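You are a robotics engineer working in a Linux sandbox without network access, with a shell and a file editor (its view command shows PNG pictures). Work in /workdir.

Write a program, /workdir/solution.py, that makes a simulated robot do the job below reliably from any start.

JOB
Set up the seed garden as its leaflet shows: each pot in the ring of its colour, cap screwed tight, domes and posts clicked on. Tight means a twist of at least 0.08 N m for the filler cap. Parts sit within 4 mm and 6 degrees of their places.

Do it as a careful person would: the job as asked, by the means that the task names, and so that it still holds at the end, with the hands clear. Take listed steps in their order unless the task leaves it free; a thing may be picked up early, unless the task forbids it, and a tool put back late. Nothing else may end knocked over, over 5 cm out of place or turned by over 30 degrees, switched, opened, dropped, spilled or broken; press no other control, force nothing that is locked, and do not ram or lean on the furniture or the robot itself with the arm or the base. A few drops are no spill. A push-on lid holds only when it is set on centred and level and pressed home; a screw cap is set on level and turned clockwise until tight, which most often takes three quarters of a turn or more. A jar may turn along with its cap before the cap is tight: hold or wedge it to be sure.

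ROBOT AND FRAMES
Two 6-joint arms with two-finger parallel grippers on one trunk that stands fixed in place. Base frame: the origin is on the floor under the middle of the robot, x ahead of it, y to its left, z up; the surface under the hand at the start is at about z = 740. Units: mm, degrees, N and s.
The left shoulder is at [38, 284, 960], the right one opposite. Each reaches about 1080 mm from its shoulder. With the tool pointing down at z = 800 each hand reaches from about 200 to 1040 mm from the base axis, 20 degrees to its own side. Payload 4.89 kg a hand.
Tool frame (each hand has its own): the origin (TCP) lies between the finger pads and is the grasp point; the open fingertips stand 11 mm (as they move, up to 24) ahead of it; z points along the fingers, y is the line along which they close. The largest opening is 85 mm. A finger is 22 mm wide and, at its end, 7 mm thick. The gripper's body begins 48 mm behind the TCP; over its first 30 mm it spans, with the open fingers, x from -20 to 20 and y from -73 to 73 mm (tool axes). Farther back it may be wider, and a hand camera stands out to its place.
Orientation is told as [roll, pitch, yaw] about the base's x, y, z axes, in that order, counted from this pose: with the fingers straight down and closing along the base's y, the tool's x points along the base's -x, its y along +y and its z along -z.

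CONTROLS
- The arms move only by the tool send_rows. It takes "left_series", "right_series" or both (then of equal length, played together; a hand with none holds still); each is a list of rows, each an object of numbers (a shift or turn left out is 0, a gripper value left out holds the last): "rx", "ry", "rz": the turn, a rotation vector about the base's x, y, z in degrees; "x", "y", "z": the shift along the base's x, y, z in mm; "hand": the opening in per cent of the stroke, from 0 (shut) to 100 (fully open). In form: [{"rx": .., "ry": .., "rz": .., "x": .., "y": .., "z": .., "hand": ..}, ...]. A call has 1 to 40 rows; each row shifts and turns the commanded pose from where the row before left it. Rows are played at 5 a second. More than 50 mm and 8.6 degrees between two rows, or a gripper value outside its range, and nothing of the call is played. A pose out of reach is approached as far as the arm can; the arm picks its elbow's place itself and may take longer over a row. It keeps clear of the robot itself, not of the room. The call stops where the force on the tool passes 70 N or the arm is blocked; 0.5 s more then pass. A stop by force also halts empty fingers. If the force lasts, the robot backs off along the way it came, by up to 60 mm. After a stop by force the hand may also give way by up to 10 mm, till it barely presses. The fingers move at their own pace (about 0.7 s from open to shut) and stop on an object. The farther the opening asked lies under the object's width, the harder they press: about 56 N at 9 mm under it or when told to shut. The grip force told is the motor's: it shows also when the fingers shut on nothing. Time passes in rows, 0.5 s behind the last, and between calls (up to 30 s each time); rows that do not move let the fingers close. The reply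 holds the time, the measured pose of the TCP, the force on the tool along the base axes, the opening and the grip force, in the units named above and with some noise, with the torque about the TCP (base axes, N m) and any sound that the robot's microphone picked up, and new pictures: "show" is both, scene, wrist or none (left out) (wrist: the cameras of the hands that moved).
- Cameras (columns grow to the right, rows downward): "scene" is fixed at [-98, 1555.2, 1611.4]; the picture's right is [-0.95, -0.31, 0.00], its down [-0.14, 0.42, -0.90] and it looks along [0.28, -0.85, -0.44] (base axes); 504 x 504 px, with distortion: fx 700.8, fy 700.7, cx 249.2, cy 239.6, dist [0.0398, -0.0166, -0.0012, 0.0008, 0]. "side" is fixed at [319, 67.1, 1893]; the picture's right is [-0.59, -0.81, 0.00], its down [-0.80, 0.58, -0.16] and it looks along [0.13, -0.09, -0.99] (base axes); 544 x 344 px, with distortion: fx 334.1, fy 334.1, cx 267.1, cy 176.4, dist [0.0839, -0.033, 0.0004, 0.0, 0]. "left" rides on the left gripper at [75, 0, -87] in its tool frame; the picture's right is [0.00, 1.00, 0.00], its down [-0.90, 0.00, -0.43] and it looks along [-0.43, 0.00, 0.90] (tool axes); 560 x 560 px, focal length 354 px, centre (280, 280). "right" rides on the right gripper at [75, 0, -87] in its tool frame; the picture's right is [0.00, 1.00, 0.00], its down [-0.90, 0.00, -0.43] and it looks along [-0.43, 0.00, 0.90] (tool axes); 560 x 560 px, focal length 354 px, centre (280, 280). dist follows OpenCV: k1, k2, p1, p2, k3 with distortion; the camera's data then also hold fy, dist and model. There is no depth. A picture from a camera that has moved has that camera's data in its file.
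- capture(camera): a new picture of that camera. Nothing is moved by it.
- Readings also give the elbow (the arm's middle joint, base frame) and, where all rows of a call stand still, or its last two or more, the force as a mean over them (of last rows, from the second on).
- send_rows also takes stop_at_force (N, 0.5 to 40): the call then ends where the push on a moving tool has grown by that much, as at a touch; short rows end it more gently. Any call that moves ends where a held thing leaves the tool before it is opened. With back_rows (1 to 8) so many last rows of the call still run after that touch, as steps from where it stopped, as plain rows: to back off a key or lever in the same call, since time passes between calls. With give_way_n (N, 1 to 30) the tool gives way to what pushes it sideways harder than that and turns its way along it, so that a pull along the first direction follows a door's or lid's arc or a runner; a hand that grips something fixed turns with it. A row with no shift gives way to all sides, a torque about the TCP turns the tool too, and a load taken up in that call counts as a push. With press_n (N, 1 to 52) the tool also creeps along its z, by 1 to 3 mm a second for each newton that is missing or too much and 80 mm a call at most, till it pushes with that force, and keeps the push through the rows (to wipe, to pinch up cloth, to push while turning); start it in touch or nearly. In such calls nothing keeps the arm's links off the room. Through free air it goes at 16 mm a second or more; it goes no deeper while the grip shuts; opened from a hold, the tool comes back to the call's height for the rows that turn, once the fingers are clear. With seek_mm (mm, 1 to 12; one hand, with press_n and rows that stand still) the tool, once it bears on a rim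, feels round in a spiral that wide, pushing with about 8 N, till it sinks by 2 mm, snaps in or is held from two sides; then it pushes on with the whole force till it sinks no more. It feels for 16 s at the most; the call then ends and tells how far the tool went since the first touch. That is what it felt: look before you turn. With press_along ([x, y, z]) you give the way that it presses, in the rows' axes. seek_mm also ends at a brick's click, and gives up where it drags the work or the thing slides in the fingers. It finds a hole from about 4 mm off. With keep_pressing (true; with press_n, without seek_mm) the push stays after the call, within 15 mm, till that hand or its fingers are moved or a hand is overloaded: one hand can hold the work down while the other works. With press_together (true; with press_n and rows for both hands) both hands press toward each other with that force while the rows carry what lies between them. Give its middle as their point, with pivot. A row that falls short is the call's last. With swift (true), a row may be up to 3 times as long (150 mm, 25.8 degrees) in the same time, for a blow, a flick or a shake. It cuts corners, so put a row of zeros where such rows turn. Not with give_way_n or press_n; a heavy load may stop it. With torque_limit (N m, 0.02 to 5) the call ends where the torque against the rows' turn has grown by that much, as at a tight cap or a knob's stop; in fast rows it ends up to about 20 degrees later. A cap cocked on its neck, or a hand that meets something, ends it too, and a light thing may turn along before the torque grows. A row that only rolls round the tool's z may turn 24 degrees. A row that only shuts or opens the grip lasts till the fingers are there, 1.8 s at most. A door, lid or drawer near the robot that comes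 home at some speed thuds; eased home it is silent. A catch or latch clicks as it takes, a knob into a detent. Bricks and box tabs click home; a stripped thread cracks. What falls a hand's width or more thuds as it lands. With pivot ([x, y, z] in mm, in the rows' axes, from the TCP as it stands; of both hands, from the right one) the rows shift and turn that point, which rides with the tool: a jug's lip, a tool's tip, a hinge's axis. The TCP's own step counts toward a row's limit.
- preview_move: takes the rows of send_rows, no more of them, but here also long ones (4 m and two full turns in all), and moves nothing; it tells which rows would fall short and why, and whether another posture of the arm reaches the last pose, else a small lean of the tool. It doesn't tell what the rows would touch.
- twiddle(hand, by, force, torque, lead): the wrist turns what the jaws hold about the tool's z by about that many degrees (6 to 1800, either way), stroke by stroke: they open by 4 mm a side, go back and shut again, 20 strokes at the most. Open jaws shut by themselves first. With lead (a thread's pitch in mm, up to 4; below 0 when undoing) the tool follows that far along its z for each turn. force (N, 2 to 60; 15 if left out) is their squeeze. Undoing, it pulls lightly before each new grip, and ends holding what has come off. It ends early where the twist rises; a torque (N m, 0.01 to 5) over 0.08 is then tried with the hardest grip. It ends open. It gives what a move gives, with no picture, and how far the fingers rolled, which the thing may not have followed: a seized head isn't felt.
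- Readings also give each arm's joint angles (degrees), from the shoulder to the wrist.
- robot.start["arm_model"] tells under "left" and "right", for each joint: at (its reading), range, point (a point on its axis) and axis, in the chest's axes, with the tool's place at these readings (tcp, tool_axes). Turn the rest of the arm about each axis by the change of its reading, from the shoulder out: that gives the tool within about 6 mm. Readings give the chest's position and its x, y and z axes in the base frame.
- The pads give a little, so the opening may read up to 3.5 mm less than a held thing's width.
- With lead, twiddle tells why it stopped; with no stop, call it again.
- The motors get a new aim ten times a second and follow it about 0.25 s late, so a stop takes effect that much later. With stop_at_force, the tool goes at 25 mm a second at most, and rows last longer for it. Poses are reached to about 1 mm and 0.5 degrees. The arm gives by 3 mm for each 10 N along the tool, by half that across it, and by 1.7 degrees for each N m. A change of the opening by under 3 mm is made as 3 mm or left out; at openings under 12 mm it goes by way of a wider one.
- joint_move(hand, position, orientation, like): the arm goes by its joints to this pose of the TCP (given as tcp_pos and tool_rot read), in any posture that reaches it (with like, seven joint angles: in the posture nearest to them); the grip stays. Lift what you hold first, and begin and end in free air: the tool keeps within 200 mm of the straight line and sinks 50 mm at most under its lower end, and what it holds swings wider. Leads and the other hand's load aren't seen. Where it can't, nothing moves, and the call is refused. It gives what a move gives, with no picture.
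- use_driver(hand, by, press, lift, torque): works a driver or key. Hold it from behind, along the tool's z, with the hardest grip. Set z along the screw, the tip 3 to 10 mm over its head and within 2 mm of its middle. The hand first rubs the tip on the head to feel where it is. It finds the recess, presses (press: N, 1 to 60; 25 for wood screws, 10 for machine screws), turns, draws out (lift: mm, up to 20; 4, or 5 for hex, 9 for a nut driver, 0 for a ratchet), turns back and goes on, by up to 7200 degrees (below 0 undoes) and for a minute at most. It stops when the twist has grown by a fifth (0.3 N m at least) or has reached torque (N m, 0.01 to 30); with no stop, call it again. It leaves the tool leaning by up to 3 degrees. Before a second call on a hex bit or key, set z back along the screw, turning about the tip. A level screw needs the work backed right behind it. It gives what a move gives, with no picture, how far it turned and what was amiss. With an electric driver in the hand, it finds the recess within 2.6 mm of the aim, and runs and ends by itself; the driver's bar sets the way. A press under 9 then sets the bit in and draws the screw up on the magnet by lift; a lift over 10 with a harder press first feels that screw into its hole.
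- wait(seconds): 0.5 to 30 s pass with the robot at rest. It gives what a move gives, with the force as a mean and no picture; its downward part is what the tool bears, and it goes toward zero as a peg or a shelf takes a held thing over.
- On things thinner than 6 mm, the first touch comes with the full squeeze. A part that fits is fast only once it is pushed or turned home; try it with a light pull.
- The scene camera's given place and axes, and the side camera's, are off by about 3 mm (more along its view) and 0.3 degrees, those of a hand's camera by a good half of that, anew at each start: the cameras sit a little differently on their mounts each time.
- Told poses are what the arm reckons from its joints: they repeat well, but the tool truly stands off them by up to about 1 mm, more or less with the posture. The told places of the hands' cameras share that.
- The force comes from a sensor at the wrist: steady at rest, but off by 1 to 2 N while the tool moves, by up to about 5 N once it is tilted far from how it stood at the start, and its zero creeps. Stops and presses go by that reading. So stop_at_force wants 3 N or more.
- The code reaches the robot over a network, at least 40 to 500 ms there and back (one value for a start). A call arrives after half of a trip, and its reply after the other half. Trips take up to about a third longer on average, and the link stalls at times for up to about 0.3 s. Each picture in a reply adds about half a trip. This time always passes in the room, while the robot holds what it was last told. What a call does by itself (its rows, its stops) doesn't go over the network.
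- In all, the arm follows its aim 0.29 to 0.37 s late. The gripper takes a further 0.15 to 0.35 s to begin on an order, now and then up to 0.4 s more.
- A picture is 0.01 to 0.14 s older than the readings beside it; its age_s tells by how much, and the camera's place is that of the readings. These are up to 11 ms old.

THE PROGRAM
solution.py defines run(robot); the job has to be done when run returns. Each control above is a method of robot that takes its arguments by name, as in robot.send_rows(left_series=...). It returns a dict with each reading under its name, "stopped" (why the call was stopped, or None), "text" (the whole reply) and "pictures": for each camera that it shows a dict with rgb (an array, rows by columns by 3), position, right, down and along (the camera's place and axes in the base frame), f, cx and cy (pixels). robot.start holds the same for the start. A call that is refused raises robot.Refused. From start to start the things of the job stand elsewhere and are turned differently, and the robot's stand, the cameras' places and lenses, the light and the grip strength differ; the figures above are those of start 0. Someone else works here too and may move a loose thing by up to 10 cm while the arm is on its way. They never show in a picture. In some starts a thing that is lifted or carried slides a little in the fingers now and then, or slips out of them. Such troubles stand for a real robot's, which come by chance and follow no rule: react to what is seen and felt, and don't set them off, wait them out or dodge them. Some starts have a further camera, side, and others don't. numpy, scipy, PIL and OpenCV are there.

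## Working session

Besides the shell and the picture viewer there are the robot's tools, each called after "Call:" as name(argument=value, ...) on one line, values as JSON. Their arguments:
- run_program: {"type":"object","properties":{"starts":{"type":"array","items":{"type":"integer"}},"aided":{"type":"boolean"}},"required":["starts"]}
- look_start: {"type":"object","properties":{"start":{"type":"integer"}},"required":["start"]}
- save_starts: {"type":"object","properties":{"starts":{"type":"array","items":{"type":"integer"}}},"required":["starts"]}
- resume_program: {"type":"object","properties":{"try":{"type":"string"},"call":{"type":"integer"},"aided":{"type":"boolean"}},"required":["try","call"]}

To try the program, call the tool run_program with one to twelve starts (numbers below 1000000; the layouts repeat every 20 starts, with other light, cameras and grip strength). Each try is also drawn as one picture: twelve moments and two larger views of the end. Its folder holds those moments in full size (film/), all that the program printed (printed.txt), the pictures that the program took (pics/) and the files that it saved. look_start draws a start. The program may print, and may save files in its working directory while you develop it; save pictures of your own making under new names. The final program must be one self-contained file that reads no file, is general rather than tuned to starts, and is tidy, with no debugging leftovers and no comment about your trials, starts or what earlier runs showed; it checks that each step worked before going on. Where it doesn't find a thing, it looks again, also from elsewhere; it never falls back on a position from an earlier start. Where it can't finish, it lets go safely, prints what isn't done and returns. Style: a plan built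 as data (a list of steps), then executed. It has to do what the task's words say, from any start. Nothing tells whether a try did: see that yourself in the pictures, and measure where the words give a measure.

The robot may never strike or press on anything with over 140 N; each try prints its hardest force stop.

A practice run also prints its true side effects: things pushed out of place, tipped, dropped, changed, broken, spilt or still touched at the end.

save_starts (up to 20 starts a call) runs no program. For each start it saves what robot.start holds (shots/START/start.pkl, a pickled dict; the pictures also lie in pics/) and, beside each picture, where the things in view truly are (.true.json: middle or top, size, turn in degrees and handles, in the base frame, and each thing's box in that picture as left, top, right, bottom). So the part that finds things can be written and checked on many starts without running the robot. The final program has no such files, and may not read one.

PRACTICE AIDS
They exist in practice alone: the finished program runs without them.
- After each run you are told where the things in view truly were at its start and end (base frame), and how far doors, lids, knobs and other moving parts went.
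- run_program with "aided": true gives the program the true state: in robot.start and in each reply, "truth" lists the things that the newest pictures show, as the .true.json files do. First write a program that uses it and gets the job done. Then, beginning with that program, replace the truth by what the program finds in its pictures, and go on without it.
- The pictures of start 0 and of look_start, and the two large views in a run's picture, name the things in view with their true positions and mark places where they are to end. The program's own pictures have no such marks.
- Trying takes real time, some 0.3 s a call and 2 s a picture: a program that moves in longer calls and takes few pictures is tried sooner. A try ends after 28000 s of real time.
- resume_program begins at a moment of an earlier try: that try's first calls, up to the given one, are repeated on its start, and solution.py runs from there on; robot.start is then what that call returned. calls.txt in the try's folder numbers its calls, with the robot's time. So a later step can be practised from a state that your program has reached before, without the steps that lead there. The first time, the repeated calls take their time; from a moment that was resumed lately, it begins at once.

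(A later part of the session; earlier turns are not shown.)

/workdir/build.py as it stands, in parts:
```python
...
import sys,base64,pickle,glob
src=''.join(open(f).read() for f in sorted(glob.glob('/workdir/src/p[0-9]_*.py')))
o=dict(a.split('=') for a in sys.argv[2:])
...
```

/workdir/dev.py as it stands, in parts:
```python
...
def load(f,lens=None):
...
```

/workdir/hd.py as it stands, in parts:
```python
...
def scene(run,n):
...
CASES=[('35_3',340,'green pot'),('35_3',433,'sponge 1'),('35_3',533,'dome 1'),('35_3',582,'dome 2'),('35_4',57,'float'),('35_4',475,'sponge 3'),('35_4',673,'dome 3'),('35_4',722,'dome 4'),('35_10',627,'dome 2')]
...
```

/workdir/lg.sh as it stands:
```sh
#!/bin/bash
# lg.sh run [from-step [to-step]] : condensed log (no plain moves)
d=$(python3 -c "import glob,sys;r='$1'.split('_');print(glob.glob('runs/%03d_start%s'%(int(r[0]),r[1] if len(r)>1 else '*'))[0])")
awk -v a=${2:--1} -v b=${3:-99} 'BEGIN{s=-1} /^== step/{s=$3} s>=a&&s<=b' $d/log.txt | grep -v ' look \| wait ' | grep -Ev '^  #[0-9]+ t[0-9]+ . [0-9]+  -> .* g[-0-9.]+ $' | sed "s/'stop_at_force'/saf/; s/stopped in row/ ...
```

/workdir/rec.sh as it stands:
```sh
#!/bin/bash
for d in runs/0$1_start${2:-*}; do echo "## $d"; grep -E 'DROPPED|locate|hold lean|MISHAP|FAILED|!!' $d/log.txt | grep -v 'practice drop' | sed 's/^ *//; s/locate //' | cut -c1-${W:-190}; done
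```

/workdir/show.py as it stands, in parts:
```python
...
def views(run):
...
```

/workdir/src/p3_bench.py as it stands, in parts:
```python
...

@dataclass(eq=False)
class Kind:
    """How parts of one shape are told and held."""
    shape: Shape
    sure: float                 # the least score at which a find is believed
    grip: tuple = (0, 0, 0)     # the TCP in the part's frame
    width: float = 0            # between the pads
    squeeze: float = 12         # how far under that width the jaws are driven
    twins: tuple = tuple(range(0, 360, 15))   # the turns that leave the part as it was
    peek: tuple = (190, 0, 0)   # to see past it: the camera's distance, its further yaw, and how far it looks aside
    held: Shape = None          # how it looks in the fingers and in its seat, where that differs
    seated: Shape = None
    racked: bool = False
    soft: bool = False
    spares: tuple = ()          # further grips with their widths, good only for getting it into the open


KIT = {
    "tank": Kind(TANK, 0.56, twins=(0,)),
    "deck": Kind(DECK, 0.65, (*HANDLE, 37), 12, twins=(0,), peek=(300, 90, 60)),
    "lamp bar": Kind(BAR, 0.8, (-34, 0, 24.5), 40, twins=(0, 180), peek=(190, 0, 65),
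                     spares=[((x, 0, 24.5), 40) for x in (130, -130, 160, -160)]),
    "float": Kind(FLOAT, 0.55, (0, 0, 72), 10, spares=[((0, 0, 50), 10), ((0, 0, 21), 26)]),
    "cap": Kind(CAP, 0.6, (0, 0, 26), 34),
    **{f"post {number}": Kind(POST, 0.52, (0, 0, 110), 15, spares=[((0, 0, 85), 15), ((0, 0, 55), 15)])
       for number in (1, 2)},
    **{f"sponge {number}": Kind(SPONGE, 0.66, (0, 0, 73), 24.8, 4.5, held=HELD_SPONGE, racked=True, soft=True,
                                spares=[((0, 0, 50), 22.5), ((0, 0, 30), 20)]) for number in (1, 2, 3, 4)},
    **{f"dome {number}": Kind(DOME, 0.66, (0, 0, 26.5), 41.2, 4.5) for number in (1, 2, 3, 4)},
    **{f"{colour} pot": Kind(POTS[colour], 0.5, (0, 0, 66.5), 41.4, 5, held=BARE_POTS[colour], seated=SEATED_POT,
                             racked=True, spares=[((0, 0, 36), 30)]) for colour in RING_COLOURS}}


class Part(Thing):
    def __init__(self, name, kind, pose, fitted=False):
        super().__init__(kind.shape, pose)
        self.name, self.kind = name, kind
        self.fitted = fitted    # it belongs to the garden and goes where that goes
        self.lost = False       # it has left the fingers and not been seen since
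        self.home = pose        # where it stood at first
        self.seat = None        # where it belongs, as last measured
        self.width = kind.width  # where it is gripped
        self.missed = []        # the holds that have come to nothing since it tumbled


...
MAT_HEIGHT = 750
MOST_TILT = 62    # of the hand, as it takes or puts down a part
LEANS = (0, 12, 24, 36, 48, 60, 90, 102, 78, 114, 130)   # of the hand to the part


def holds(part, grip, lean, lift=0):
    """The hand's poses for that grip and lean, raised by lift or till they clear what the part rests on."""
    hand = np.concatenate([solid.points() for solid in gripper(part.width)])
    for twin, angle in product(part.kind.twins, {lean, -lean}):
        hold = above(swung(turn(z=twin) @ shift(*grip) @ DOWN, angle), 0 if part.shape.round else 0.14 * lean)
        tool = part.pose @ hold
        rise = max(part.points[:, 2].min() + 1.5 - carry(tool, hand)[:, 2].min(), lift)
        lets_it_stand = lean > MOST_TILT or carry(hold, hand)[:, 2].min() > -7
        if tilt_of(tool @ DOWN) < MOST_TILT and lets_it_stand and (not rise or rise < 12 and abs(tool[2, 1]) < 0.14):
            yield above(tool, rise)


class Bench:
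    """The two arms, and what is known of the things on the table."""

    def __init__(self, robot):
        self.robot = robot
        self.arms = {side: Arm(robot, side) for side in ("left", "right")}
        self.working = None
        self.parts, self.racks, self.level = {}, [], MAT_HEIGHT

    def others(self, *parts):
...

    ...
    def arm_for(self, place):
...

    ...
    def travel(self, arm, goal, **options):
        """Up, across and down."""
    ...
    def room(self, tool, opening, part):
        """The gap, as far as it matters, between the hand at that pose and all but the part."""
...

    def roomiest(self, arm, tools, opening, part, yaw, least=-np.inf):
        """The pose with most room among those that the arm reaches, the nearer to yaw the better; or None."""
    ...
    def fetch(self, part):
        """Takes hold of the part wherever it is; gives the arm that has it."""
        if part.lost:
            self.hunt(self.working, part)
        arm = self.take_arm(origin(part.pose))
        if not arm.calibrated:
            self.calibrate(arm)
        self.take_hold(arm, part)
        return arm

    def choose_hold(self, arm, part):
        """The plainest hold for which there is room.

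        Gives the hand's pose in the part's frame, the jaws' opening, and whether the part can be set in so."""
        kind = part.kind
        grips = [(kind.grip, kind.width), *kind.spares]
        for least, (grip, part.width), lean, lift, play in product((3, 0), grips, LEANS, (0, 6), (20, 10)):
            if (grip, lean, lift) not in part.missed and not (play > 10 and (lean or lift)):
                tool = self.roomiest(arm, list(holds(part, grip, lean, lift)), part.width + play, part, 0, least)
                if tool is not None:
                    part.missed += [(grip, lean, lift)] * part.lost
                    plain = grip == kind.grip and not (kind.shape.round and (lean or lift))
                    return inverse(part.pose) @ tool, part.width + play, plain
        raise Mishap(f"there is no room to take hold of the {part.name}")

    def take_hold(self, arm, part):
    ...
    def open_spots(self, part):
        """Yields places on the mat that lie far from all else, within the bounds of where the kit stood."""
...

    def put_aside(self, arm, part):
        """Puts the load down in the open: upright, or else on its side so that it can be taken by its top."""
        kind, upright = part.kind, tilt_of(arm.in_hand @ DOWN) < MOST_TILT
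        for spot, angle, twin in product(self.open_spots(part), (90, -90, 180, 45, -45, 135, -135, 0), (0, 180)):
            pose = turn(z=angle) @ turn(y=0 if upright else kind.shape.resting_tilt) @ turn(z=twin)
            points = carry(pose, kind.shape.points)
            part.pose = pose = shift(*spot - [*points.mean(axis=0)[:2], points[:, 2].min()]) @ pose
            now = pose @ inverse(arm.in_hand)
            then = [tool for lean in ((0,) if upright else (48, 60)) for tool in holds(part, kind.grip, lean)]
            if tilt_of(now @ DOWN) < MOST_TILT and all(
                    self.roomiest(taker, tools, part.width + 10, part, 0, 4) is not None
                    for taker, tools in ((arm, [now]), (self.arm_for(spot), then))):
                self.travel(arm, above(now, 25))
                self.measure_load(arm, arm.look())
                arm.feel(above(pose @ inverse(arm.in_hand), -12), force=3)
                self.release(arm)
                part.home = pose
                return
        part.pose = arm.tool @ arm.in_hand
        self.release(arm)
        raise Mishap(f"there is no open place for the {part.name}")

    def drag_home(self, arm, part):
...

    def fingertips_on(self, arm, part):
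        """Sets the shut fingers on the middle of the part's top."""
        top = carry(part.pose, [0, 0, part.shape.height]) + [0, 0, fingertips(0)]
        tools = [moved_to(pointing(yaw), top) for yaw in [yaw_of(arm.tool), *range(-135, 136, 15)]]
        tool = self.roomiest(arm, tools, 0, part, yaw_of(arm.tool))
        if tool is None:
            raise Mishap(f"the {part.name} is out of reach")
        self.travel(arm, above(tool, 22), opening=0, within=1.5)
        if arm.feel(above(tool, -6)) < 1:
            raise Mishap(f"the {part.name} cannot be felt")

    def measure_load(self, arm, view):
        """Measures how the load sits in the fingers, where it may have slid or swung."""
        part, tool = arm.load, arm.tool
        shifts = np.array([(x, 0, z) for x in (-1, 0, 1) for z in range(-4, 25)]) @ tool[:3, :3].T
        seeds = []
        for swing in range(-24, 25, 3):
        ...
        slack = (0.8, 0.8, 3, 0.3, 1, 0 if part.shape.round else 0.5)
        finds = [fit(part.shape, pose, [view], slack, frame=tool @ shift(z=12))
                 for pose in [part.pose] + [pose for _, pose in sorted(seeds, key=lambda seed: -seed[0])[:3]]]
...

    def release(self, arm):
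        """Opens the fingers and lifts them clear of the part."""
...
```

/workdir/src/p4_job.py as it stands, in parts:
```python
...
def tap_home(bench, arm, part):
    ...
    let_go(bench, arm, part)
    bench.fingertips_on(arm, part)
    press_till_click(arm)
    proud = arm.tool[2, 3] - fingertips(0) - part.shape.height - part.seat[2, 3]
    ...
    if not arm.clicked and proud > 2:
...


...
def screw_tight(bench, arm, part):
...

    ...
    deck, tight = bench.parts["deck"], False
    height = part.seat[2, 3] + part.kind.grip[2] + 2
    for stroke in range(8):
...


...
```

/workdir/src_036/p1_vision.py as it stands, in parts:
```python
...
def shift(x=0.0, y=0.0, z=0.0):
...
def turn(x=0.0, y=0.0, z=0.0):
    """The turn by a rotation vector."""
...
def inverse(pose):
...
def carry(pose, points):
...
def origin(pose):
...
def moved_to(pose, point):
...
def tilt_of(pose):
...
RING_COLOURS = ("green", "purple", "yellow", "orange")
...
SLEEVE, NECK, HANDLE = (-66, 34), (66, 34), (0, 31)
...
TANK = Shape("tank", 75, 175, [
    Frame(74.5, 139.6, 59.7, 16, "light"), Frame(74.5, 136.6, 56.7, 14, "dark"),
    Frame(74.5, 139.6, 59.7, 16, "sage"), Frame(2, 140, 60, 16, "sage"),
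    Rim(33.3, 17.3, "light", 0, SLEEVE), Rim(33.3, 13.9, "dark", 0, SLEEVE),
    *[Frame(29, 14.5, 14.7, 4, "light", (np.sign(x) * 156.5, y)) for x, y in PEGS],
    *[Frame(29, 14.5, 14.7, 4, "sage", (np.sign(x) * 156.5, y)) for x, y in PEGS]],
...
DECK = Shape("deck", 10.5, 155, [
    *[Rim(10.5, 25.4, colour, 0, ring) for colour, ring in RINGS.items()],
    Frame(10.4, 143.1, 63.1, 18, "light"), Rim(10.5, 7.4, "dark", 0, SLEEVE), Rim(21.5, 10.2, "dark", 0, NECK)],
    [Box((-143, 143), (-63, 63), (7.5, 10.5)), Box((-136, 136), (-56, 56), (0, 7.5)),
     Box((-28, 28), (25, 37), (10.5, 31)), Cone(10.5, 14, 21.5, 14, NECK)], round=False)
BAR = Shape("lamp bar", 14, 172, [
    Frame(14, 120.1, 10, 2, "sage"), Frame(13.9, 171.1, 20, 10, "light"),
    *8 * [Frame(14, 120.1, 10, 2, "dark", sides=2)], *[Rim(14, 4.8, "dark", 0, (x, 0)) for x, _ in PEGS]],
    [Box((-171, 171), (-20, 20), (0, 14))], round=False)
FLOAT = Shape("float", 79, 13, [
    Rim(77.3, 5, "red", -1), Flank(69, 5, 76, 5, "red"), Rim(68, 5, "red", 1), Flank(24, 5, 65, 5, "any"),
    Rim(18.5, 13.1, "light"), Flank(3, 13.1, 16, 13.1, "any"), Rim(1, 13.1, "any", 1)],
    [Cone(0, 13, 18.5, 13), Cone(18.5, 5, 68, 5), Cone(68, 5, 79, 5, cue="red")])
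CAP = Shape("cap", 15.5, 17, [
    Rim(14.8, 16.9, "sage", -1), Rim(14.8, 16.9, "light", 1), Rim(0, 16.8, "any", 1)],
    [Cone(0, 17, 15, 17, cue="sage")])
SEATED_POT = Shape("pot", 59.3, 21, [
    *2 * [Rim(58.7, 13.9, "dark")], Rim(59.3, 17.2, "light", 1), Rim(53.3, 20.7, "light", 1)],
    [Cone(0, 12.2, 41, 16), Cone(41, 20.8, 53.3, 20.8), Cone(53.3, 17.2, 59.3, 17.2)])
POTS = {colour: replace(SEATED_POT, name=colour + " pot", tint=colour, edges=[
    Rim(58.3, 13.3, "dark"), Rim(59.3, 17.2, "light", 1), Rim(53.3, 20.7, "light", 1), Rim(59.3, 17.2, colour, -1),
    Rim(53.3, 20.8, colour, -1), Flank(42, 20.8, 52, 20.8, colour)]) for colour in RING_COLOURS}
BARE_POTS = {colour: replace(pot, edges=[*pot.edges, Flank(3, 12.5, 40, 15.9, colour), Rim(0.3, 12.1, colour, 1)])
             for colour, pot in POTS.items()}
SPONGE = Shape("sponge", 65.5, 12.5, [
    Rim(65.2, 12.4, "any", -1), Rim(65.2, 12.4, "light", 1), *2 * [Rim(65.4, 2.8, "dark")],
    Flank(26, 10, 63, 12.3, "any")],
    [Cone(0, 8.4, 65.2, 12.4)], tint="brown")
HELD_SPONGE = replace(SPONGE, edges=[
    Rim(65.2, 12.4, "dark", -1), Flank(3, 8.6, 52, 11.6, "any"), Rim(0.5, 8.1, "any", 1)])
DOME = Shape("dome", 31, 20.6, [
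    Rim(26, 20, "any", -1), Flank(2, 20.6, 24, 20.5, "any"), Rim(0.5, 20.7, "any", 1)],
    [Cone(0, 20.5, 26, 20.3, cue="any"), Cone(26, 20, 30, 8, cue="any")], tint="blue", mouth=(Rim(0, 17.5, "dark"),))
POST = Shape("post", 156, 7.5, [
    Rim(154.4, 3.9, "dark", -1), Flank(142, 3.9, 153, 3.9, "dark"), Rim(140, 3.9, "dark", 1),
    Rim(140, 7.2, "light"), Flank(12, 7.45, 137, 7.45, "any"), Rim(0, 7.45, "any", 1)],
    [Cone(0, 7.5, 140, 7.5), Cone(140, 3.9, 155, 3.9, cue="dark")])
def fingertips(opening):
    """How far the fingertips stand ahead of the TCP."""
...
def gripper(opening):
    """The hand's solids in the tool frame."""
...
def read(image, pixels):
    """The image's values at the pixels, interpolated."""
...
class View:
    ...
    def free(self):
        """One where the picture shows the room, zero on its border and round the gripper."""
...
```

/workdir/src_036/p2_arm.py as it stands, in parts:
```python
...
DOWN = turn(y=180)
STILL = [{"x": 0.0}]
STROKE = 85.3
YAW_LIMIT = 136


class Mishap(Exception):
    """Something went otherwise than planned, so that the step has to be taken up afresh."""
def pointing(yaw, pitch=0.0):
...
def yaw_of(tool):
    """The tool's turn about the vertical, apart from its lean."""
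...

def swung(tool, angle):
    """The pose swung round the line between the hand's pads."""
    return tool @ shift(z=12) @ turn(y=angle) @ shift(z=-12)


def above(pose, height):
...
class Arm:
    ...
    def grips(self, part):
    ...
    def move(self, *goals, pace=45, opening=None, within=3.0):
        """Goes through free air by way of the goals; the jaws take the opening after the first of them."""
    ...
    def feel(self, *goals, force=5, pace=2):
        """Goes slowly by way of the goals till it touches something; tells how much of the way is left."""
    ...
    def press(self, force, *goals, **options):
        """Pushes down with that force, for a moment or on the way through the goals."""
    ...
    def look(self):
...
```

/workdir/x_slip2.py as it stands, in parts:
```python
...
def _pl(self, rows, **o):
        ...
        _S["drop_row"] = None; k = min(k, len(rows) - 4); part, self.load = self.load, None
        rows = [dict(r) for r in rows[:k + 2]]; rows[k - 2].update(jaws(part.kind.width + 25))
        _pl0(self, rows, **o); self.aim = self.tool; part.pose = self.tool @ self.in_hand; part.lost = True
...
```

```bash
cd /workdir && cp -r src src_037 && cat > /tmp/e.py <<'E'
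import sys; sys.path.insert(0,'/workdir'); from ed import sub
sub('p2','''def swung(tool, angle):
    """The pose swung round the line between the hand's pads."""
    return tool @ shift(z=12) @ turn(y=angle) @ shift(z=-12)
''','''def swung(tool, angle, roll=0):
    """The pose rolled about the middle of the hand's pads, and swung round the line between them."""
    return tool @ shift(z=PADS) @ turn(x=roll) @ turn(y=angle) @ shift(z=-PADS)
''')
sub('p2','STROKE = 85.3\n','STROKE = 85.3\nPADS = 12    # their middle lies so far ahead of the TCP\n')
sub('p3','frame=tool @ shift(z=12))','frame=tool @ shift(z=PADS))')
s=open('/workdir/src/p3_bench.py').read()
a=s.index('@dataclass(eq=False)\nclass Kind'); b=s.index('class Part(Thing)')
s=s[:a]+'''@dataclass
class Grip:
    width: float    # between the pads
    point: tuple    # the TCP in the part's frame, with the hand coming from above
    roll: int = 0   # a quarter turn has the pads on the part's two ends


def across(*places):
    """Grips across a round part, each given by its width and its height."""
    return [Grip(width, (0, 0, z)) for width, z in places]


def by_ends(shape):
    return [Grip(shape.height, (0, 0, shape.height / 2 + PADS), roll) for roll in (90, -90)]


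@dataclass(eq=False)
class Kind:
    """How parts of one shape are told and held."""
    shape: Shape
    sure: float                 # the least score at which a find is believed
    grips: list = ()            # the first is for setting it in, the others for getting it into the open
    squeeze: float = 12         # how far under a grip's width the jaws are driven
    twins: tuple = tuple(range(0, 360, 15))   # the turns that leave the part as it was
    peek: tuple = (190, 0, 0)   # to see past it: the camera's distance, its further yaw, and how far it looks aside
    held: Shape = None          # how it looks in the fingers and in its seat, where that differs
    seated: Shape = None
    racked: bool = False
    soft: bool = False


KIT = {
    "tank": Kind(TANK, 0.56, twins=(0,)),
    "deck": Kind(DECK, 0.65, [Grip(12, (*HANDLE, 37))], twins=(0,), peek=(300, 90, 60)),
    "lamp bar": Kind(BAR, 0.8, [Grip(40, (x, 0, 24.5)) for x in (-34, 130, -130, 160, -160)],
                     twins=(0, 180), peek=(190, 0, 65)),
    "float": Kind(FLOAT, 0.55, across((10, 72), (10, 50), (26, 21)) + by_ends(FLOAT)),
    "cap": Kind(CAP, 0.6, across((34, 26)) + by_ends(CAP)),
    **{f"post {number}": Kind(POST, 0.52, across((15, 110), (15, 85), (15, 55))) for number in (1, 2)},
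    **{f"sponge {number}": Kind(SPONGE, 0.66, across((24.8, 73), (22.5, 50), (20, 30)) + by_ends(SPONGE), 4.5,
                                held=HELD_SPONGE, racked=True, soft=True) for number in (1, 2, 3, 4)},
    **{f"dome {number}": Kind(DOME, 0.66, across((41.2, 26.5)) + by_ends(DOME), 4.5) for number in (1, 2, 3, 4)},
    **{f"{colour} pot": Kind(POTS[colour], 0.5, across((41.4, 66.5), (33, 36)) + by_ends(SEATED_POT), 5,
                             held=BARE_POTS[colour], seated=SEATED_POT, racked=True) for colour in RING_COLOURS}}


'''+s[b:]
a=s.index('MOST_TILT = 62'); b=s.index('class Bench:')
s=s[:a]+'''MOST_TILT = 62    # of the hand, as it takes or puts down a part
LEANS = (0, 12, 24, 36, 48, 60, 90, 102, 78, 114, 130, 180, 155)   # of the hand to the part


def holds(part, grip, lean, lift=0):
    """The hand's poses for that grip and lean, raised by lift or till they clear what the part rests on."""
    hand = np.concatenate([solid.points() for solid in gripper(grip.width)])
    for twin, angle in product(part.kind.twins, {lean, -lean}):
        hold = swung(turn(z=twin) @ shift(*grip.point) @ DOWN, angle, grip.roll)
        hold = above(hold, 0 if part.shape.round else 0.14 * lean)
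        tool = part.pose @ hold
        rise = max(part.points[:, 2].min() + 1.5 - carry(tool, hand)[:, 2].min(), lift)
        lets_it_stand = tilt_of(hold @ DOWN) > MOST_TILT or carry(hold, hand)[:, 2].min() > -7
        if tilt_of(tool @ DOWN) < MOST_TILT and lets_it_stand and (not rise or rise < 12 and abs(tool[2, 1]) < 0.2):
            yield above(tool, rise)


'''+s[b:]
a=s.index('        kind = part.kind\n        grips = [(kind.grip'); b=s.index('        raise Mishap(f"there is no room')
s=s[:a]+'''        grips = part.kind.grips
        for least, grip, lean, lift, play in product((3, 0), grips, LEANS, (0, 6), (20, 10)):
            if (grip, lean, lift) in part.missed or play > 10 and (lean or lift) or grip.roll and lean:
                continue
            tool = self.roomiest(arm, list(holds(part, grip, lean, lift)), grip.width + play, part, 0, least)
            if tool is not None:
                part.width = grip.width
                part.missed += [(grip, lean, lift)] * part.lost
                awkward = part.shape.round and (part.lost or lift or lean > 24)
                return inverse(part.pose) @ tool, grip.width + play, grip is grips[0] and not awkward
'''+s[b:]
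a=s.index('    def put_aside'); b=s.index('        part.pose = arm.tool @ arm.in_hand\n        self.release(arm)')
s=s[:a]+'''    def put_aside(self, arm, part):
        """Puts the load down in the open, as nearly upright as this hold allows, and so that a better one is free."""
        kind = part.kind
        for tilt in (0, kind.shape.resting_tilt, 180):
            attitude = min((turn(y=tilt) @ turn(z=twin) for twin in kind.twins),
                           key=lambda pose: tilt_of(pose @ inverse(arm.in_hand) @ DOWN))
            if tilt_of(attitude @ inverse(arm.in_hand) @ DOWN) < MOST_TILT:
                break
        for spot, angle in product(self.open_spots(part), (90, -90, 180, 45, -45, 135, -135, 0)):
            points = carry(turn(z=angle) @ attitude, kind.shape.points)
            pose = shift(*spot - [*points.mean(axis=0)[:2], points[:, 2].min()]) @ turn(z=angle) @ attitude
            part.pose, now = pose, pose @ inverse(arm.in_hand)
            then = holds(part, kind.grips[0], {0: 0, 180: 130}.get(tilt, 48))
            if all(self.roomiest(taker, list(tools), kind.grips[0].width + 10, part, 0, 4) is not None
                   for taker, tools in ((arm, [now]), (self.arm_for(spot), then))):
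                self.travel(arm, above(now, 25))
                self.measure_load(arm, arm.look())
                arm.feel(above(pose @ inverse(arm.in_hand), -12), force=3)
                self.release(arm)
                part.home = pose
                return
'''+s[b:]
s=s.replace('        self.width = kind.width  # where it is gripped\n','        self.width = None       # of the grip by which it was last taken\n')
open('/workdir/src/p3_bench.py','w').write(s)
sub('p4','part.kind.grip[2] + 2','part.kind.grips[0].point[2] + 2')
E
python3 /tmp/e.py; grep -n "kind.grip\b\|kind.width\|spares" src/*.py x_slip2.py; sed -i 's/part.kind.width + 25/part.width + 25/' x_slip2.py; cat > hd2.py <<'E'
from hd import *
class A:
    def reaches(s,*g): return abs(yaw_of(g[0]))<150
for run,n,nm in CASES+[('35_10',245,'orange pot'),('35_10',765,'post 2'),('35_3',261,'yellow pot'),('36_7',587,'dome 2'),('37_10',471,'dome 1'),('37_12',444,'purple pot'),('37_5',59,'float'),('37_12',239,'orange pot')]:
    b,P=scene(run,n); p=b.parts[nm]; p.pose=P; p.shape=p.kind.shape; p.lost=True; t0=time.time()
    try:
        h,o,_=b.choose_hold(A(),p); T=P@h; print(run,nm,f"t{tilt_of(P):.0f}",p.missed,f"hand tilt {tilt_of(T@DOWN):.0f} yaw {yaw_of(T):.0f} room {b.room(T,o,p):.0f} roll {T[2,1]:.2f} camera {T[2,0]:.2f}",f"{time.time()-t0:.0f}s")
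    except Mishap as e: print(run,nm,e,f"{time.time()-t0:.0f}s",np.round(origin(P)),round(tilt_of(P)))
E
timeout 550 python3 hd2.py
```

```text
x_slip2.py:7:        rows = [dict(r) for r in rows[:k + 2]]; rows[k - 2].update(jaws(part.kind.width + 25))
35_3 green pot t77 [(Grip(width=59.3, point=(0, 0, 41.65), roll=-90), 0, 0)] hand tilt 14 yaw 6 room 14 roll 0.23 camera -0.08 1s
35_3 sponge 1 t133 [(Grip(width=20, point=(0, 0, 30), roll=0), 90, 0)] hand tilt 45 yaw -81 room 5 roll -0.20 camera 0.68 1s
35_3 dome 1 t179 [(Grip(width=41.2, point=(0, 0, 26.5), roll=0), 130, 0)] hand tilt 49 yaw 32 room 14 roll -0.00 camera -0.75 0s
35_3 dome 2 there is no room to take hold of the dome 2 1s [546. -53. 777.] 110
35_4 float t110 [(Grip(width=10, point=(0, 0, 50), roll=0), 102, 0)] hand tilt 9 yaw -2 room 14 roll 0.03 camera 0.15 0s
35_4 sponge 3 t74 [(Grip(width=24.8, point=(0, 0, 73), roll=0), 24, 6)] hand tilt 50 yaw 29 room 3 roll -0.02 camera 0.76 0s
35_4 dome 3 t114 [(Grip(width=41.2, point=(0, 0, 26.5), roll=0), 90, 6)] hand tilt 25 yaw -83 room 3 roll 0.09 camera -0.41 0s
35_4 dome 4 t135 [(Grip(width=41.2, point=(0, 0, 26.5), roll=0), 90, 6)] hand tilt 47 yaw 84 room 5 roll -0.19 camera -0.70 0s
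35_10 dome 2 t161 [(Grip(width=41.2, point=(0, 0, 26.5), roll=0), 180, 0)] hand tilt 19 yaw 92 room 6 roll -0.16 camera 0.28 0s
35_10 orange pot t80 [(Grip(width=41.4, point=(0, 0, 66.5), roll=0), 36, 0)] hand tilt 45 yaw 1 room 6 roll -0.19 camera -0.68 0s
35_10 post 2 t90 [(Grip(width=15, point=(0, 0, 110), roll=0), 48, 0)] hand tilt 43 yaw 11 room 1 roll -0.06 camera -0.67 1s
35_3 yellow pot t66 [(Grip(width=41.4, point=(0, 0, 66.5), roll=0), 48, 6)] hand tilt 21 yaw 82 room 4 roll 0.18 camera -0.30 0s
36_7 dome 2 there is no room to take hold of the dome 2 1s [ 536. -128.  783.] 133
37_10 dome 1 there is no room to take hold of the dome 1 1s [511. -74. 782.] 179
37_12 purple pot t79 [(Grip(width=59.3, point=(0, 0, 41.65), roll=90), 0, 6)] hand tilt 19 yaw 79 room 4 roll -0.19 camera -0.26 0s
37_5 float t98 [(Grip(width=79, point=(0, 0, 51.5), roll=90), 0, 0)] hand tilt 25 yaw 12 room 6 roll 0.13 camera 0.40 1s
37_12 orange pot t79 [(Grip(width=33, point=(0, 0, 36), roll=0), 60, 0)] hand tilt 21 yaw 89 room 3 roll 0.17 camera -0.31 0s
```

```bash
cd /workdir && cat > /tmp/e.py <<'E'
import sys; sys.path.insert(0,'/workdir'); from ed import sub
sub('p3','''        raise Mishap(f"there is no room to take hold of the {part.name}")
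''','''        if part.lost:
            self.nudge(arm, part)
        raise Mishap(f"there was no room to take hold of the {part.name}")
''')
s=open('/workdir/src/p3_bench.py').read()
a=s.index('    def fingertips_on'); b=s.index('    def measure_load')
s=s[:a]+'''    def nudge(self, arm, part):
        """Drags a hemmed-in part a little way toward more room, under the shut fingertips."""
        crowd = KDTree(np.concatenate([other.points for other in self.others(part)]))
        way = max((carry(turn(z=angle), [40, 0, 0]) for angle in range(0, 360, 15)),
                  key=lambda way: sum(crowd.query(part.points + share * way)[0].min() for share in (0.3, 0.6, 1)))
        self.fingertips_on(arm, part)
        arm.press(4)
        arm.press(4, shift(*way) @ arm.aim)
        arm.move(above(arm.tool, 50), pace=10)
        part.pose, part.missed = shift(*way) @ part.pose, []

    def fingertips_on(self, arm, part):
        """Lowers the shut fingers over the part's middle; tells whether they felt its top."""
        top = np.r_[carry(part.pose, [0, 0, part.shape.height / 2])[:2], part.points[:, 2].max() + fingertips(0)]
        tools = [moved_to(pointing(yaw), top) for yaw in [yaw_of(arm.tool), *range(-135, 136, 15)]]
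        tool = self.roomiest(arm, tools, 0, part, yaw_of(arm.tool))
        if tool is None:
            raise Mishap(f"the {part.name} is out of reach")
        self.travel(arm, above(tool, 23), opening=0, within=1.5)
        return arm.feel(above(tool, -5)) > 1

'''+s[b:]
open('/workdir/src/p3_bench.py','w').write(s)
sub('p4','''    bench.fingertips_on(arm, part)
''','''    if not bench.fingertips_on(arm, part):
        raise Mishap(f"the {part.name} cannot be felt")
''')
E
python3 /tmp/e.py && python3 build.py dev snap=0 resume=runs/036_start7:12 at=587 last=12 && grep -n "== step 1[23]\|#58[0-9] look" runs/036_start7/log.txt | head
```

```text
resume at call 558
606:== step 12 dome 2 -> yellow pot  (call 558, real 1779s)
619:== step 12 dome 2 -> yellow pot  (call 569, real 1804s)
628:  #581 look right
630:  #584 look right
632:  #587 look right
635:== step 12 dome 2 -> yellow pot  (call 587, real 1859s)
654:== step 13 dome 3 -> purple pot  (call 607, real 1922s)
```

Call:
resume_program(try="runs/036_start7", call=587, aided=true)

```text
start 7: the program ran to its end; ended at 1497 s after 229 calls; force stops 0; side effects: none; picture: runs/038_start7/film.png
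truly, at the start (base frame, mm): garden tank middle [507.0, 47.0, 787.0], turned -90.0 degrees; level float middle [562.0, 275.0, 790.0], turned -90.0 degrees; grow deck middle [447.0, 392.0, 765.0], turned 0.0 degrees; green net pot middle [486.0, -188.0, 780.0], turned -90.0 degrees; seed sponge middle [334.0, -258.0, 783.0], turned -90.0 degrees; purple net pot middle [334.0, -188.0, 780.0], turned -90.0 degrees; seed sponge middle [410.0, -258.0, 783.0], turned -90.0 degrees; yellow net pot middle [562.0, -188.0, 780.0], turned -90.0 degrees; seed sponge middle [486.0, -258.0, 783.0], turned -90.0 degrees; orange net pot middle [410.0, -188.0, 780.0], turned -90.0 degrees; seed sponge middle [562.0, -258.0, 783.0], turned -90.0 degrees; lamp bar middle [357.0, 47.0, 757.0], turned -90.0 degrees; filler cap middle [342.0, 275.0, 758.0], turned -90.0 degrees; sprouting dome middle [334.0, -328.0, 765.0], turned -90.0 degrees; sprouting dome middle [410.0, -328.0, 765.0], turned -90.0 degrees; sprouting dome middle [486.0, -328.0, 765.0], turned -90.0 degrees
truly, at the end (base frame, mm): garden tank middle [508.0, 44.0, 787.0], turned -88.0 degrees; level float middle [540.0, 112.0, 812.0], turned -137.0 degrees; grow deck middle [509.0, 45.0, 833.0], turned -88.0 degrees; green net pot middle [485.0, 145.0, 817.0], turned -133.0 degrees; seed sponge middle [490.0, 12.0, 823.0], turned -90.0 degrees; purple net pot middle [488.0, 79.0, 817.0], turned -133.0 degrees; seed sponge middle [493.0, -55.0, 823.0], turned -138.0 degrees; yellow net pot middle [491.0, 12.0, 817.0], turned -133.0 degrees; seed sponge middle [485.0, 146.0, 823.0], turned -88.0 degrees; orange net pot middle [492.0, -55.0, 817.0], turned -89.0 degrees; seed sponge middle [488.0, 79.0, 823.0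], turned -87.0 degrees; lamp bar middle [357.0, 47.0, 757.0], turned -90.0 degrees; filler cap middle [544.0, -20.0, 837.0], turned 55.0 degrees; sprouting dome middle [492.0, -55.0, 857.0], turned 77.0 degrees; sprouting dome middle [410.0, -328.0, 765.0], turned -90.0 degrees; sprouting dome middle [486.0, -328.0, 765.0], turned -90.0 degrees
Taking it up again: the dome 2 has been moved
Taking it up again: there was no room to take hold of the dome 2
Taking it up again: the dome 2 had to be brought into the open first
Taking it up again: the dome 2 had to be brought into the open first
Taking it up again: the dome 2 had to be brought into the open first
```

```bash
cd /workdir && ./rec.sh 38; W=170 ./lg.sh 38_7 | grep -v preview | sed -n '/no room/q;p' | tail -12; tail -12 runs/038_start7/log.txt | cut -c1-200
```

```text
## runs/038_start7
dome [593, 596, 599] 10s 0.52 [489 -332 792] l19 az-61 TRUE[-3 4 -27] tilt0; 0.38 [491 -328 785] l79 az6; 0.21 [441 -300 828] l0 az0
dome [602, 605, 608] 5s 0.30 [484 -332 792] l14 az-123 TRUE[2 4 -27] tilt0; 0.29 [484 -334 792] l105 az-170; 0.27 [487 -333 795] l83 az1
dome [611, 614, 617] 9s 0.37 [488 -326 784] l90 az-1 TRUE[-2 -2 -19] tilt0; 0.27 [413 -326 784] l104 az5; 0.08 [561 -225 804] l13 az32
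dome [620, 623, 626] 10s 0.94 [536 -121 776] l49 az-91 TRUE[-43 64 81] tilt0; 0.91 [536 -117 773] l132 az89; 0.74 [536 -118 775] l22 az86
dome [629, 632, 635] 6s 0.94 [536 -117 773] l133 az89 TRUE[-43 60 84] tilt0; 0.88 [536 -121 776] l48 az-92; 0.54 [536 -120 777] l0 az0
MISHAP the dome 2 has been moved
MISHAP there was no room to take hold of the dome 2
dome [645, 648, 651] 11s 0.93 [555 -120 776] l55 az-70 TRUE[-62 63 81] tilt0; 0.89 [553 -116 773] l124 az110; 0.73 [555 -118 771] l160 az-18
dome [654, 657, 660] 6s 0.88 [553 -116 773] l125 az110 TRUE[-60 59 84] tilt0; 0.86 [554 -120 776] l54 az-70; 0.54 [553 -119 777] l0 az0
hold lean 130 [(Grip(width=41.2, point=(0, 0, 26.5), roll=0), 130, 6)] hand tilt 8 yaw -75 room 3
MISHAP the dome 2 had to be brought into the open first
dome [685, 688, 699] 10s 0.99 [520 375 766] l180 az-83 TRUE[-28 -430 91] tilt0; 1.00 [520 375 772] l0 az0; 0.67 [517 375 769] l67 az-154
dome [706, 709, 718] 6s 1.07 [520 375 766] l179 az127 TRUE[-28 -430 91] tilt0; 0.99 [520 375 772] l0 az0; 0.63 [519 373 771] l69 az-103
hold lean 130 [(Grip(width=41.2, point=(0, 0, 26.5), roll=0), 130, 0)] hand tilt 50 yaw 6 room 14
MISHAP the dome 2 had to be brought into the open first
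dome [739, 742, 745] 10s 0.81 [524 374 772] l93 az-45 TRUE[-32 -429 85] tilt0; 0.79 [521 377 772] l87 az135; 0.53 [523 375 771] l17 az171
dome [748, 751, 754] 5s 0.72 [524 374 772] l92 az-45 TRUE[-32 -429 85] tilt0; 0.68 [521 377 772] l87 az136; 0.56 [522 376 769] l21 az-12
hold lean 48 [(Grip(width=41.2, point=(0, 0, 26.5), roll=0), 48, 0)] hand tilt 45 yaw -46 room 13
MISHAP the dome 2 had to be brought into the open first
dome [773, 776, 779] 11s 0.97 [505 394 766] l0 az0 TRUE[-13 -449 91] tilt0; 0.92 [505 394 760] l179 az84; 0.61 [505 398 771] l47 az89
dome [782, 785, 788] 6s 0.95 [504 394 765] l0 az0 TRUE[-12 -449 92] tilt0; 0.93 [504 394 760] l180 az-178; 0.49 [504 399 768] l73 az92
     locate dome [620, 623, 626] 10s 0.94 [536 -121 776] l49 az-91 TRUE[-43 64 81] tilt0; 0.91 [536 -117 773] l132 az89; 0.74 [536 -118 775] l22 az86
  #628 t1114 r 14 [85.3] -> [580.6 -122.7 916.7] [-0.2 5.0 -0.2] F[0.1 0.1 0.1] T[0.030 -0.010 0.010] w85.1 g0.0 
  #631 t1118 r 14 [85.3] -> [537.7 -123.0 914.5] [0.0 -14.9 90.1] F[0.2 -0.1 0.1] T[-0.010 0.080 0.010] w85.1 g0.1 
  #634 t1124 r 26 [85.3] -> [535.1 -120.0 914.6] [0.2 -15.1 -90.0] F[-0.1 0.1 0.1] T[0.010 0.020 0.020] w85.1 g0.0 
     locate dome [629, 632, 635] 6s 0.94 [536 -117 773] l133 az89 TRUE[-43 60 84] tilt0; 0.88 [536 -121 776] l48 az-92; 0.54 [536 -120 777] l0 az0
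  MISHAP the dome 2 has been moved
== step 12 dome 2 -> yellow pot  (call 635, real 1586s)
  #637 t1134 r 4 [0.0] -> [536.7 -117.8 914.5] [0.1 0.2 -89.9] F[0.1 -0.0 -0.1] T[0.020 0.010 0.010] w0.0 g40.9 
  #638 t1138 r 15 {saf: 6} -> [536.4 -117.8 844.3] [0.0 0.2 -89.9] F[0.0 0.0 0.4] T[-0.010 0.000 0.030] w0.0 g41.4 
  #639 t1141 r 16 {saf: 5} -> [536.8 -117.7 821.7] [0.0 0.2 -89.9] F[0.4 -0.2 1.9] T[0.020 0.070 0.020] w0.0 g41.1 row 15: TOUCH
  #640 t1144 r 7 {'press_n': 4, 'press_along': [0, 0, -1]} -> [535.9 -117.8 821.6] [0.1 0.2 -89.9] F[0.5 0.2 3.4] T[0.050 0.130 0.020] w0.0 g41.5 
  #641 t1146 r 11 {'press_n': 4, 'press_along': [0, 0, -1]} -> [570.6 -137.6 816.7] [0.0 0.2 -89.9] F[-0.6 0.0 0.3] T[-0.020 -0.090 0.000] w0.0 g41.0 
     load dome 2 [804] 0.85 [489.4 11.7 880.2] h61.7 l0.1 d[0.3 0.0 -0.3] in hand [0.2 -0.0 26.8] [0.1 -0.4 0.0] TRUE[3 -67 -39] tilt0
  #806 t1476 l 3  -> [490.2 11.7 887.8] [0.1 0.2 61.7] F[0.8 -0.5 0.1] T[0.110 0.150 0.010] w40.5 g16.7 
  #807 t1479 l 15 {'stop_at_force': 5} -> [490.3 11.8 870.8] [0.1 0.2 61.7] F[1.4 -0.3 1.1] T[0.050 0.220 0.010] w40.5 g16.2 stopped in row 12 (left hand): TOUCH
  #808 t1481 l 3 [51.2] -> [490.3 11.8 870.8] [0.1 0.2 61.7] F[1.5 -0.1 0.3] T[0.040 0.210 0.010] w51.7 g0.1 
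  #809 t1483 l 4  -> [490.2 11.6 909.6] [0.1 0.2 61.7] F[0.6 -0.1 -0.2] T[0.030 0.110 0.010] w51.7 g0.1 
  #811 t1486 l 6 [0.0] -> [490.1 11.7 921.2] [0.1 0.2 61.7] F[0.8 -0.1 -0.3] T[0.040 0.150 -0.010] w0.0 g38.1 
  #812 t1489 l 16 {'stop_at_force': 5} -> [490.5 11.5 897.6] [0.1 0.2 61.7] F[0.2 0.4 1.0] T[-0.030 0.050 0.020] w0.0 g42.4 stopped in row 15 (left hand): TOUCH
  #813 t1491 l 7 {'press_n': 15, 'press_along': [0, 0, -1]} -> [491.0 11.0 897.2] [-0.1 0.1 61.7] F[-1.0 1.5 14.0] T[0.080 0.140 0.020] w0.0 g43.2 
  #814 t1493 l 7 {'press_n': 27, 'press_along': [0, 0, -1]} -> [490.5 11.5 896.1] [-0.2 0.2 61.7] F[-2.8 1.5 25.0] T[0.110 0.210 0.020] w0.0 g43.0 heard: snap
  #815 t1496 l 4 [51.2] -> [490.2 11.6 904.1] [0.2 -0.1 61.7] F[0.1 -0.4 -0.0] T[0.100 0.040 -0.010] w50.8 g0.2 
  #816 t1497 l 3 [51.2] -> [490.0 11.7 916.6] [-0.2 0.2 61.7] F[0.6 -0.5 -0.2] T[0.140 0.110 0.010] w50.8 g0.1 
== end real 2119s
```

View /workdir/runs/038_start7/film.png

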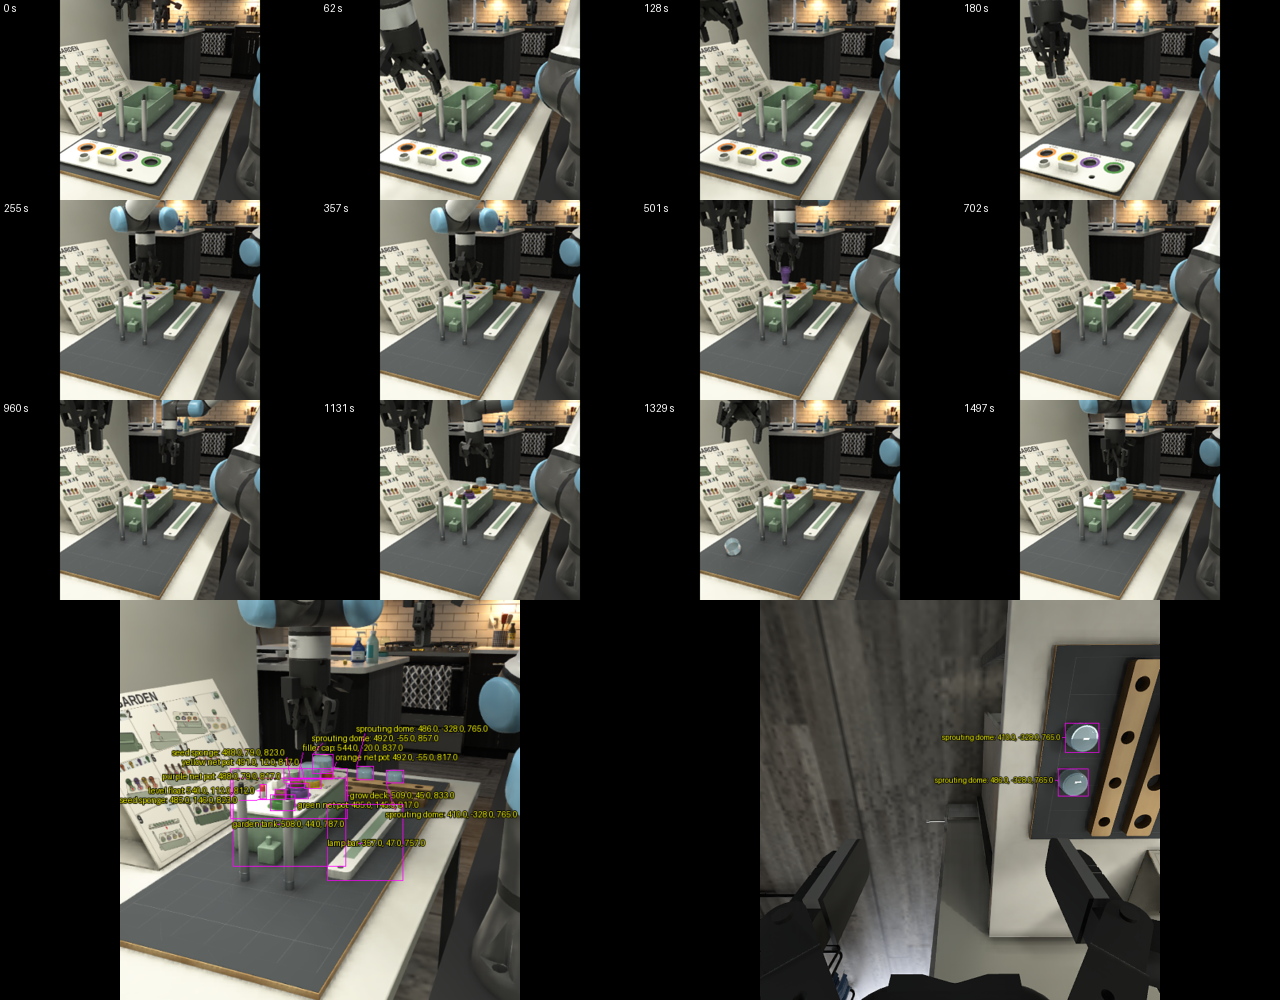

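```bash
cd /workdir && python3 - <<'E'
import pickle,numpy as np
st=pickle.load(open('runs/037_start5/state0.pkl','rb'))
st1=pickle.load(open('runs/037_start5/views.pkl','rb'))
v=[v for v in st1['views'] if v['n']==59][0]
st['arms']['left']['rig']=v['rig']; st['arms']['left']['calibrated']=True; st['working']='left'
P={nm:pose for _,pose,nm in v['parts'] if nm}
for d in st['parts']:
    d['pose']=P[d['name']]
    if d['name']=='float': d['lost']=True
st['level']=P['tank'][2,3]; st['racks']=[pose for _,pose,nm in v['parts'] if not nm]
pickle.dump(st,open('runs/037_start5/state99.pkl','wb'))
E
python3 build.py dev snap=0 resume=runs/037_start5:99 at=59 last=0
```

```text
resume at call 14
```

Call:
resume_program(try="runs/037_start5", call=59, aided=true)

```text
start 5: the program ran to its end; ended at 458 s after 103 calls; force stops 0; side effects: none; picture: runs/039_start5/film.png
truly, at the start (base frame, mm): garden tank middle [499.0, 81.0, 787.0], turned -92.0 degrees; level float middle [561.0, 308.0, 790.0], turned -92.0 degrees; grow deck middle [450.0, 428.0, 765.0], turned -2.0 degrees; green net pot middle [471.0, -153.0, 780.0], turned -92.0 degrees; seed sponge middle [317.0, -218.0, 783.0], turned -92.0 degrees; purple net pot middle [319.0, -148.0, 780.0], turned -92.0 degrees; seed sponge middle [393.0, -221.0, 783.0], turned -92.0 degrees; yellow net pot middle [547.0, -155.0, 780.0], turned -92.0 degrees; seed sponge middle [469.0, -223.0, 783.0], turned -92.0 degrees; orange net pot middle [395.0, -151.0, 780.0], turned -92.0 degrees; seed sponge middle [544.0, -225.0, 783.0], turned -92.0 degrees; lamp bar middle [350.0, 86.0, 757.0], turned -92.0 degrees; filler cap middle [341.0, 314.0, 758.0], turned -92.0 degrees; sprouting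 dome middle [315.0, -288.0, 765.0], turned -92.0 degrees; sprouting dome middle [391.0, -291.0, 765.0], turned -92.0 degrees; sprouting dome middle [466.0, -293.0, 765.0], turned -92.0 degrees
truly, at the end (base frame, mm): garden tank middle [499.0, 81.0, 787.0], turned -92.0 degrees; level float middle [536.0, 147.0, 812.0], turned 30.0 degrees; grow deck middle [450.0, 428.0, 765.0], turned -2.0 degrees; green net pot middle [471.0, -153.0, 780.0], turned -92.0 degrees; seed sponge middle [317.0, -218.0, 783.0], turned -92.0 degrees; purple net pot middle [319.0, -148.0, 780.0], turned -92.0 degrees; seed sponge middle [393.0, -221.0, 783.0], turned -92.0 degrees; yellow net pot middle [547.0, -155.0, 780.0], turned -92.0 degrees; seed sponge middle [469.0, -223.0, 783.0], turned -92.0 degrees; orange net pot middle [395.0, -151.0, 780.0], turned -92.0 degrees; seed sponge middle [544.0, -225.0, 783.0], turned -92.0 degrees; lamp bar middle [349.0, 86.0, 757.0], turned -92.0 degrees; filler cap middle [341.0, 314.0, 758.0], turned -92.0 degrees; sprouting dome middle [315.0, -288.0, 765.0], turned -92.0 degrees; sprouting dome middle [391.0, -291.0, 765.0], turned -92.0 degrees; sprouting dome middle [466.0, -293.0, 765.0], turned -92.0 degrees
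Taking it up again: the float had to be brought into the open first
Taking it up again: the float had to be brought into the open first
```

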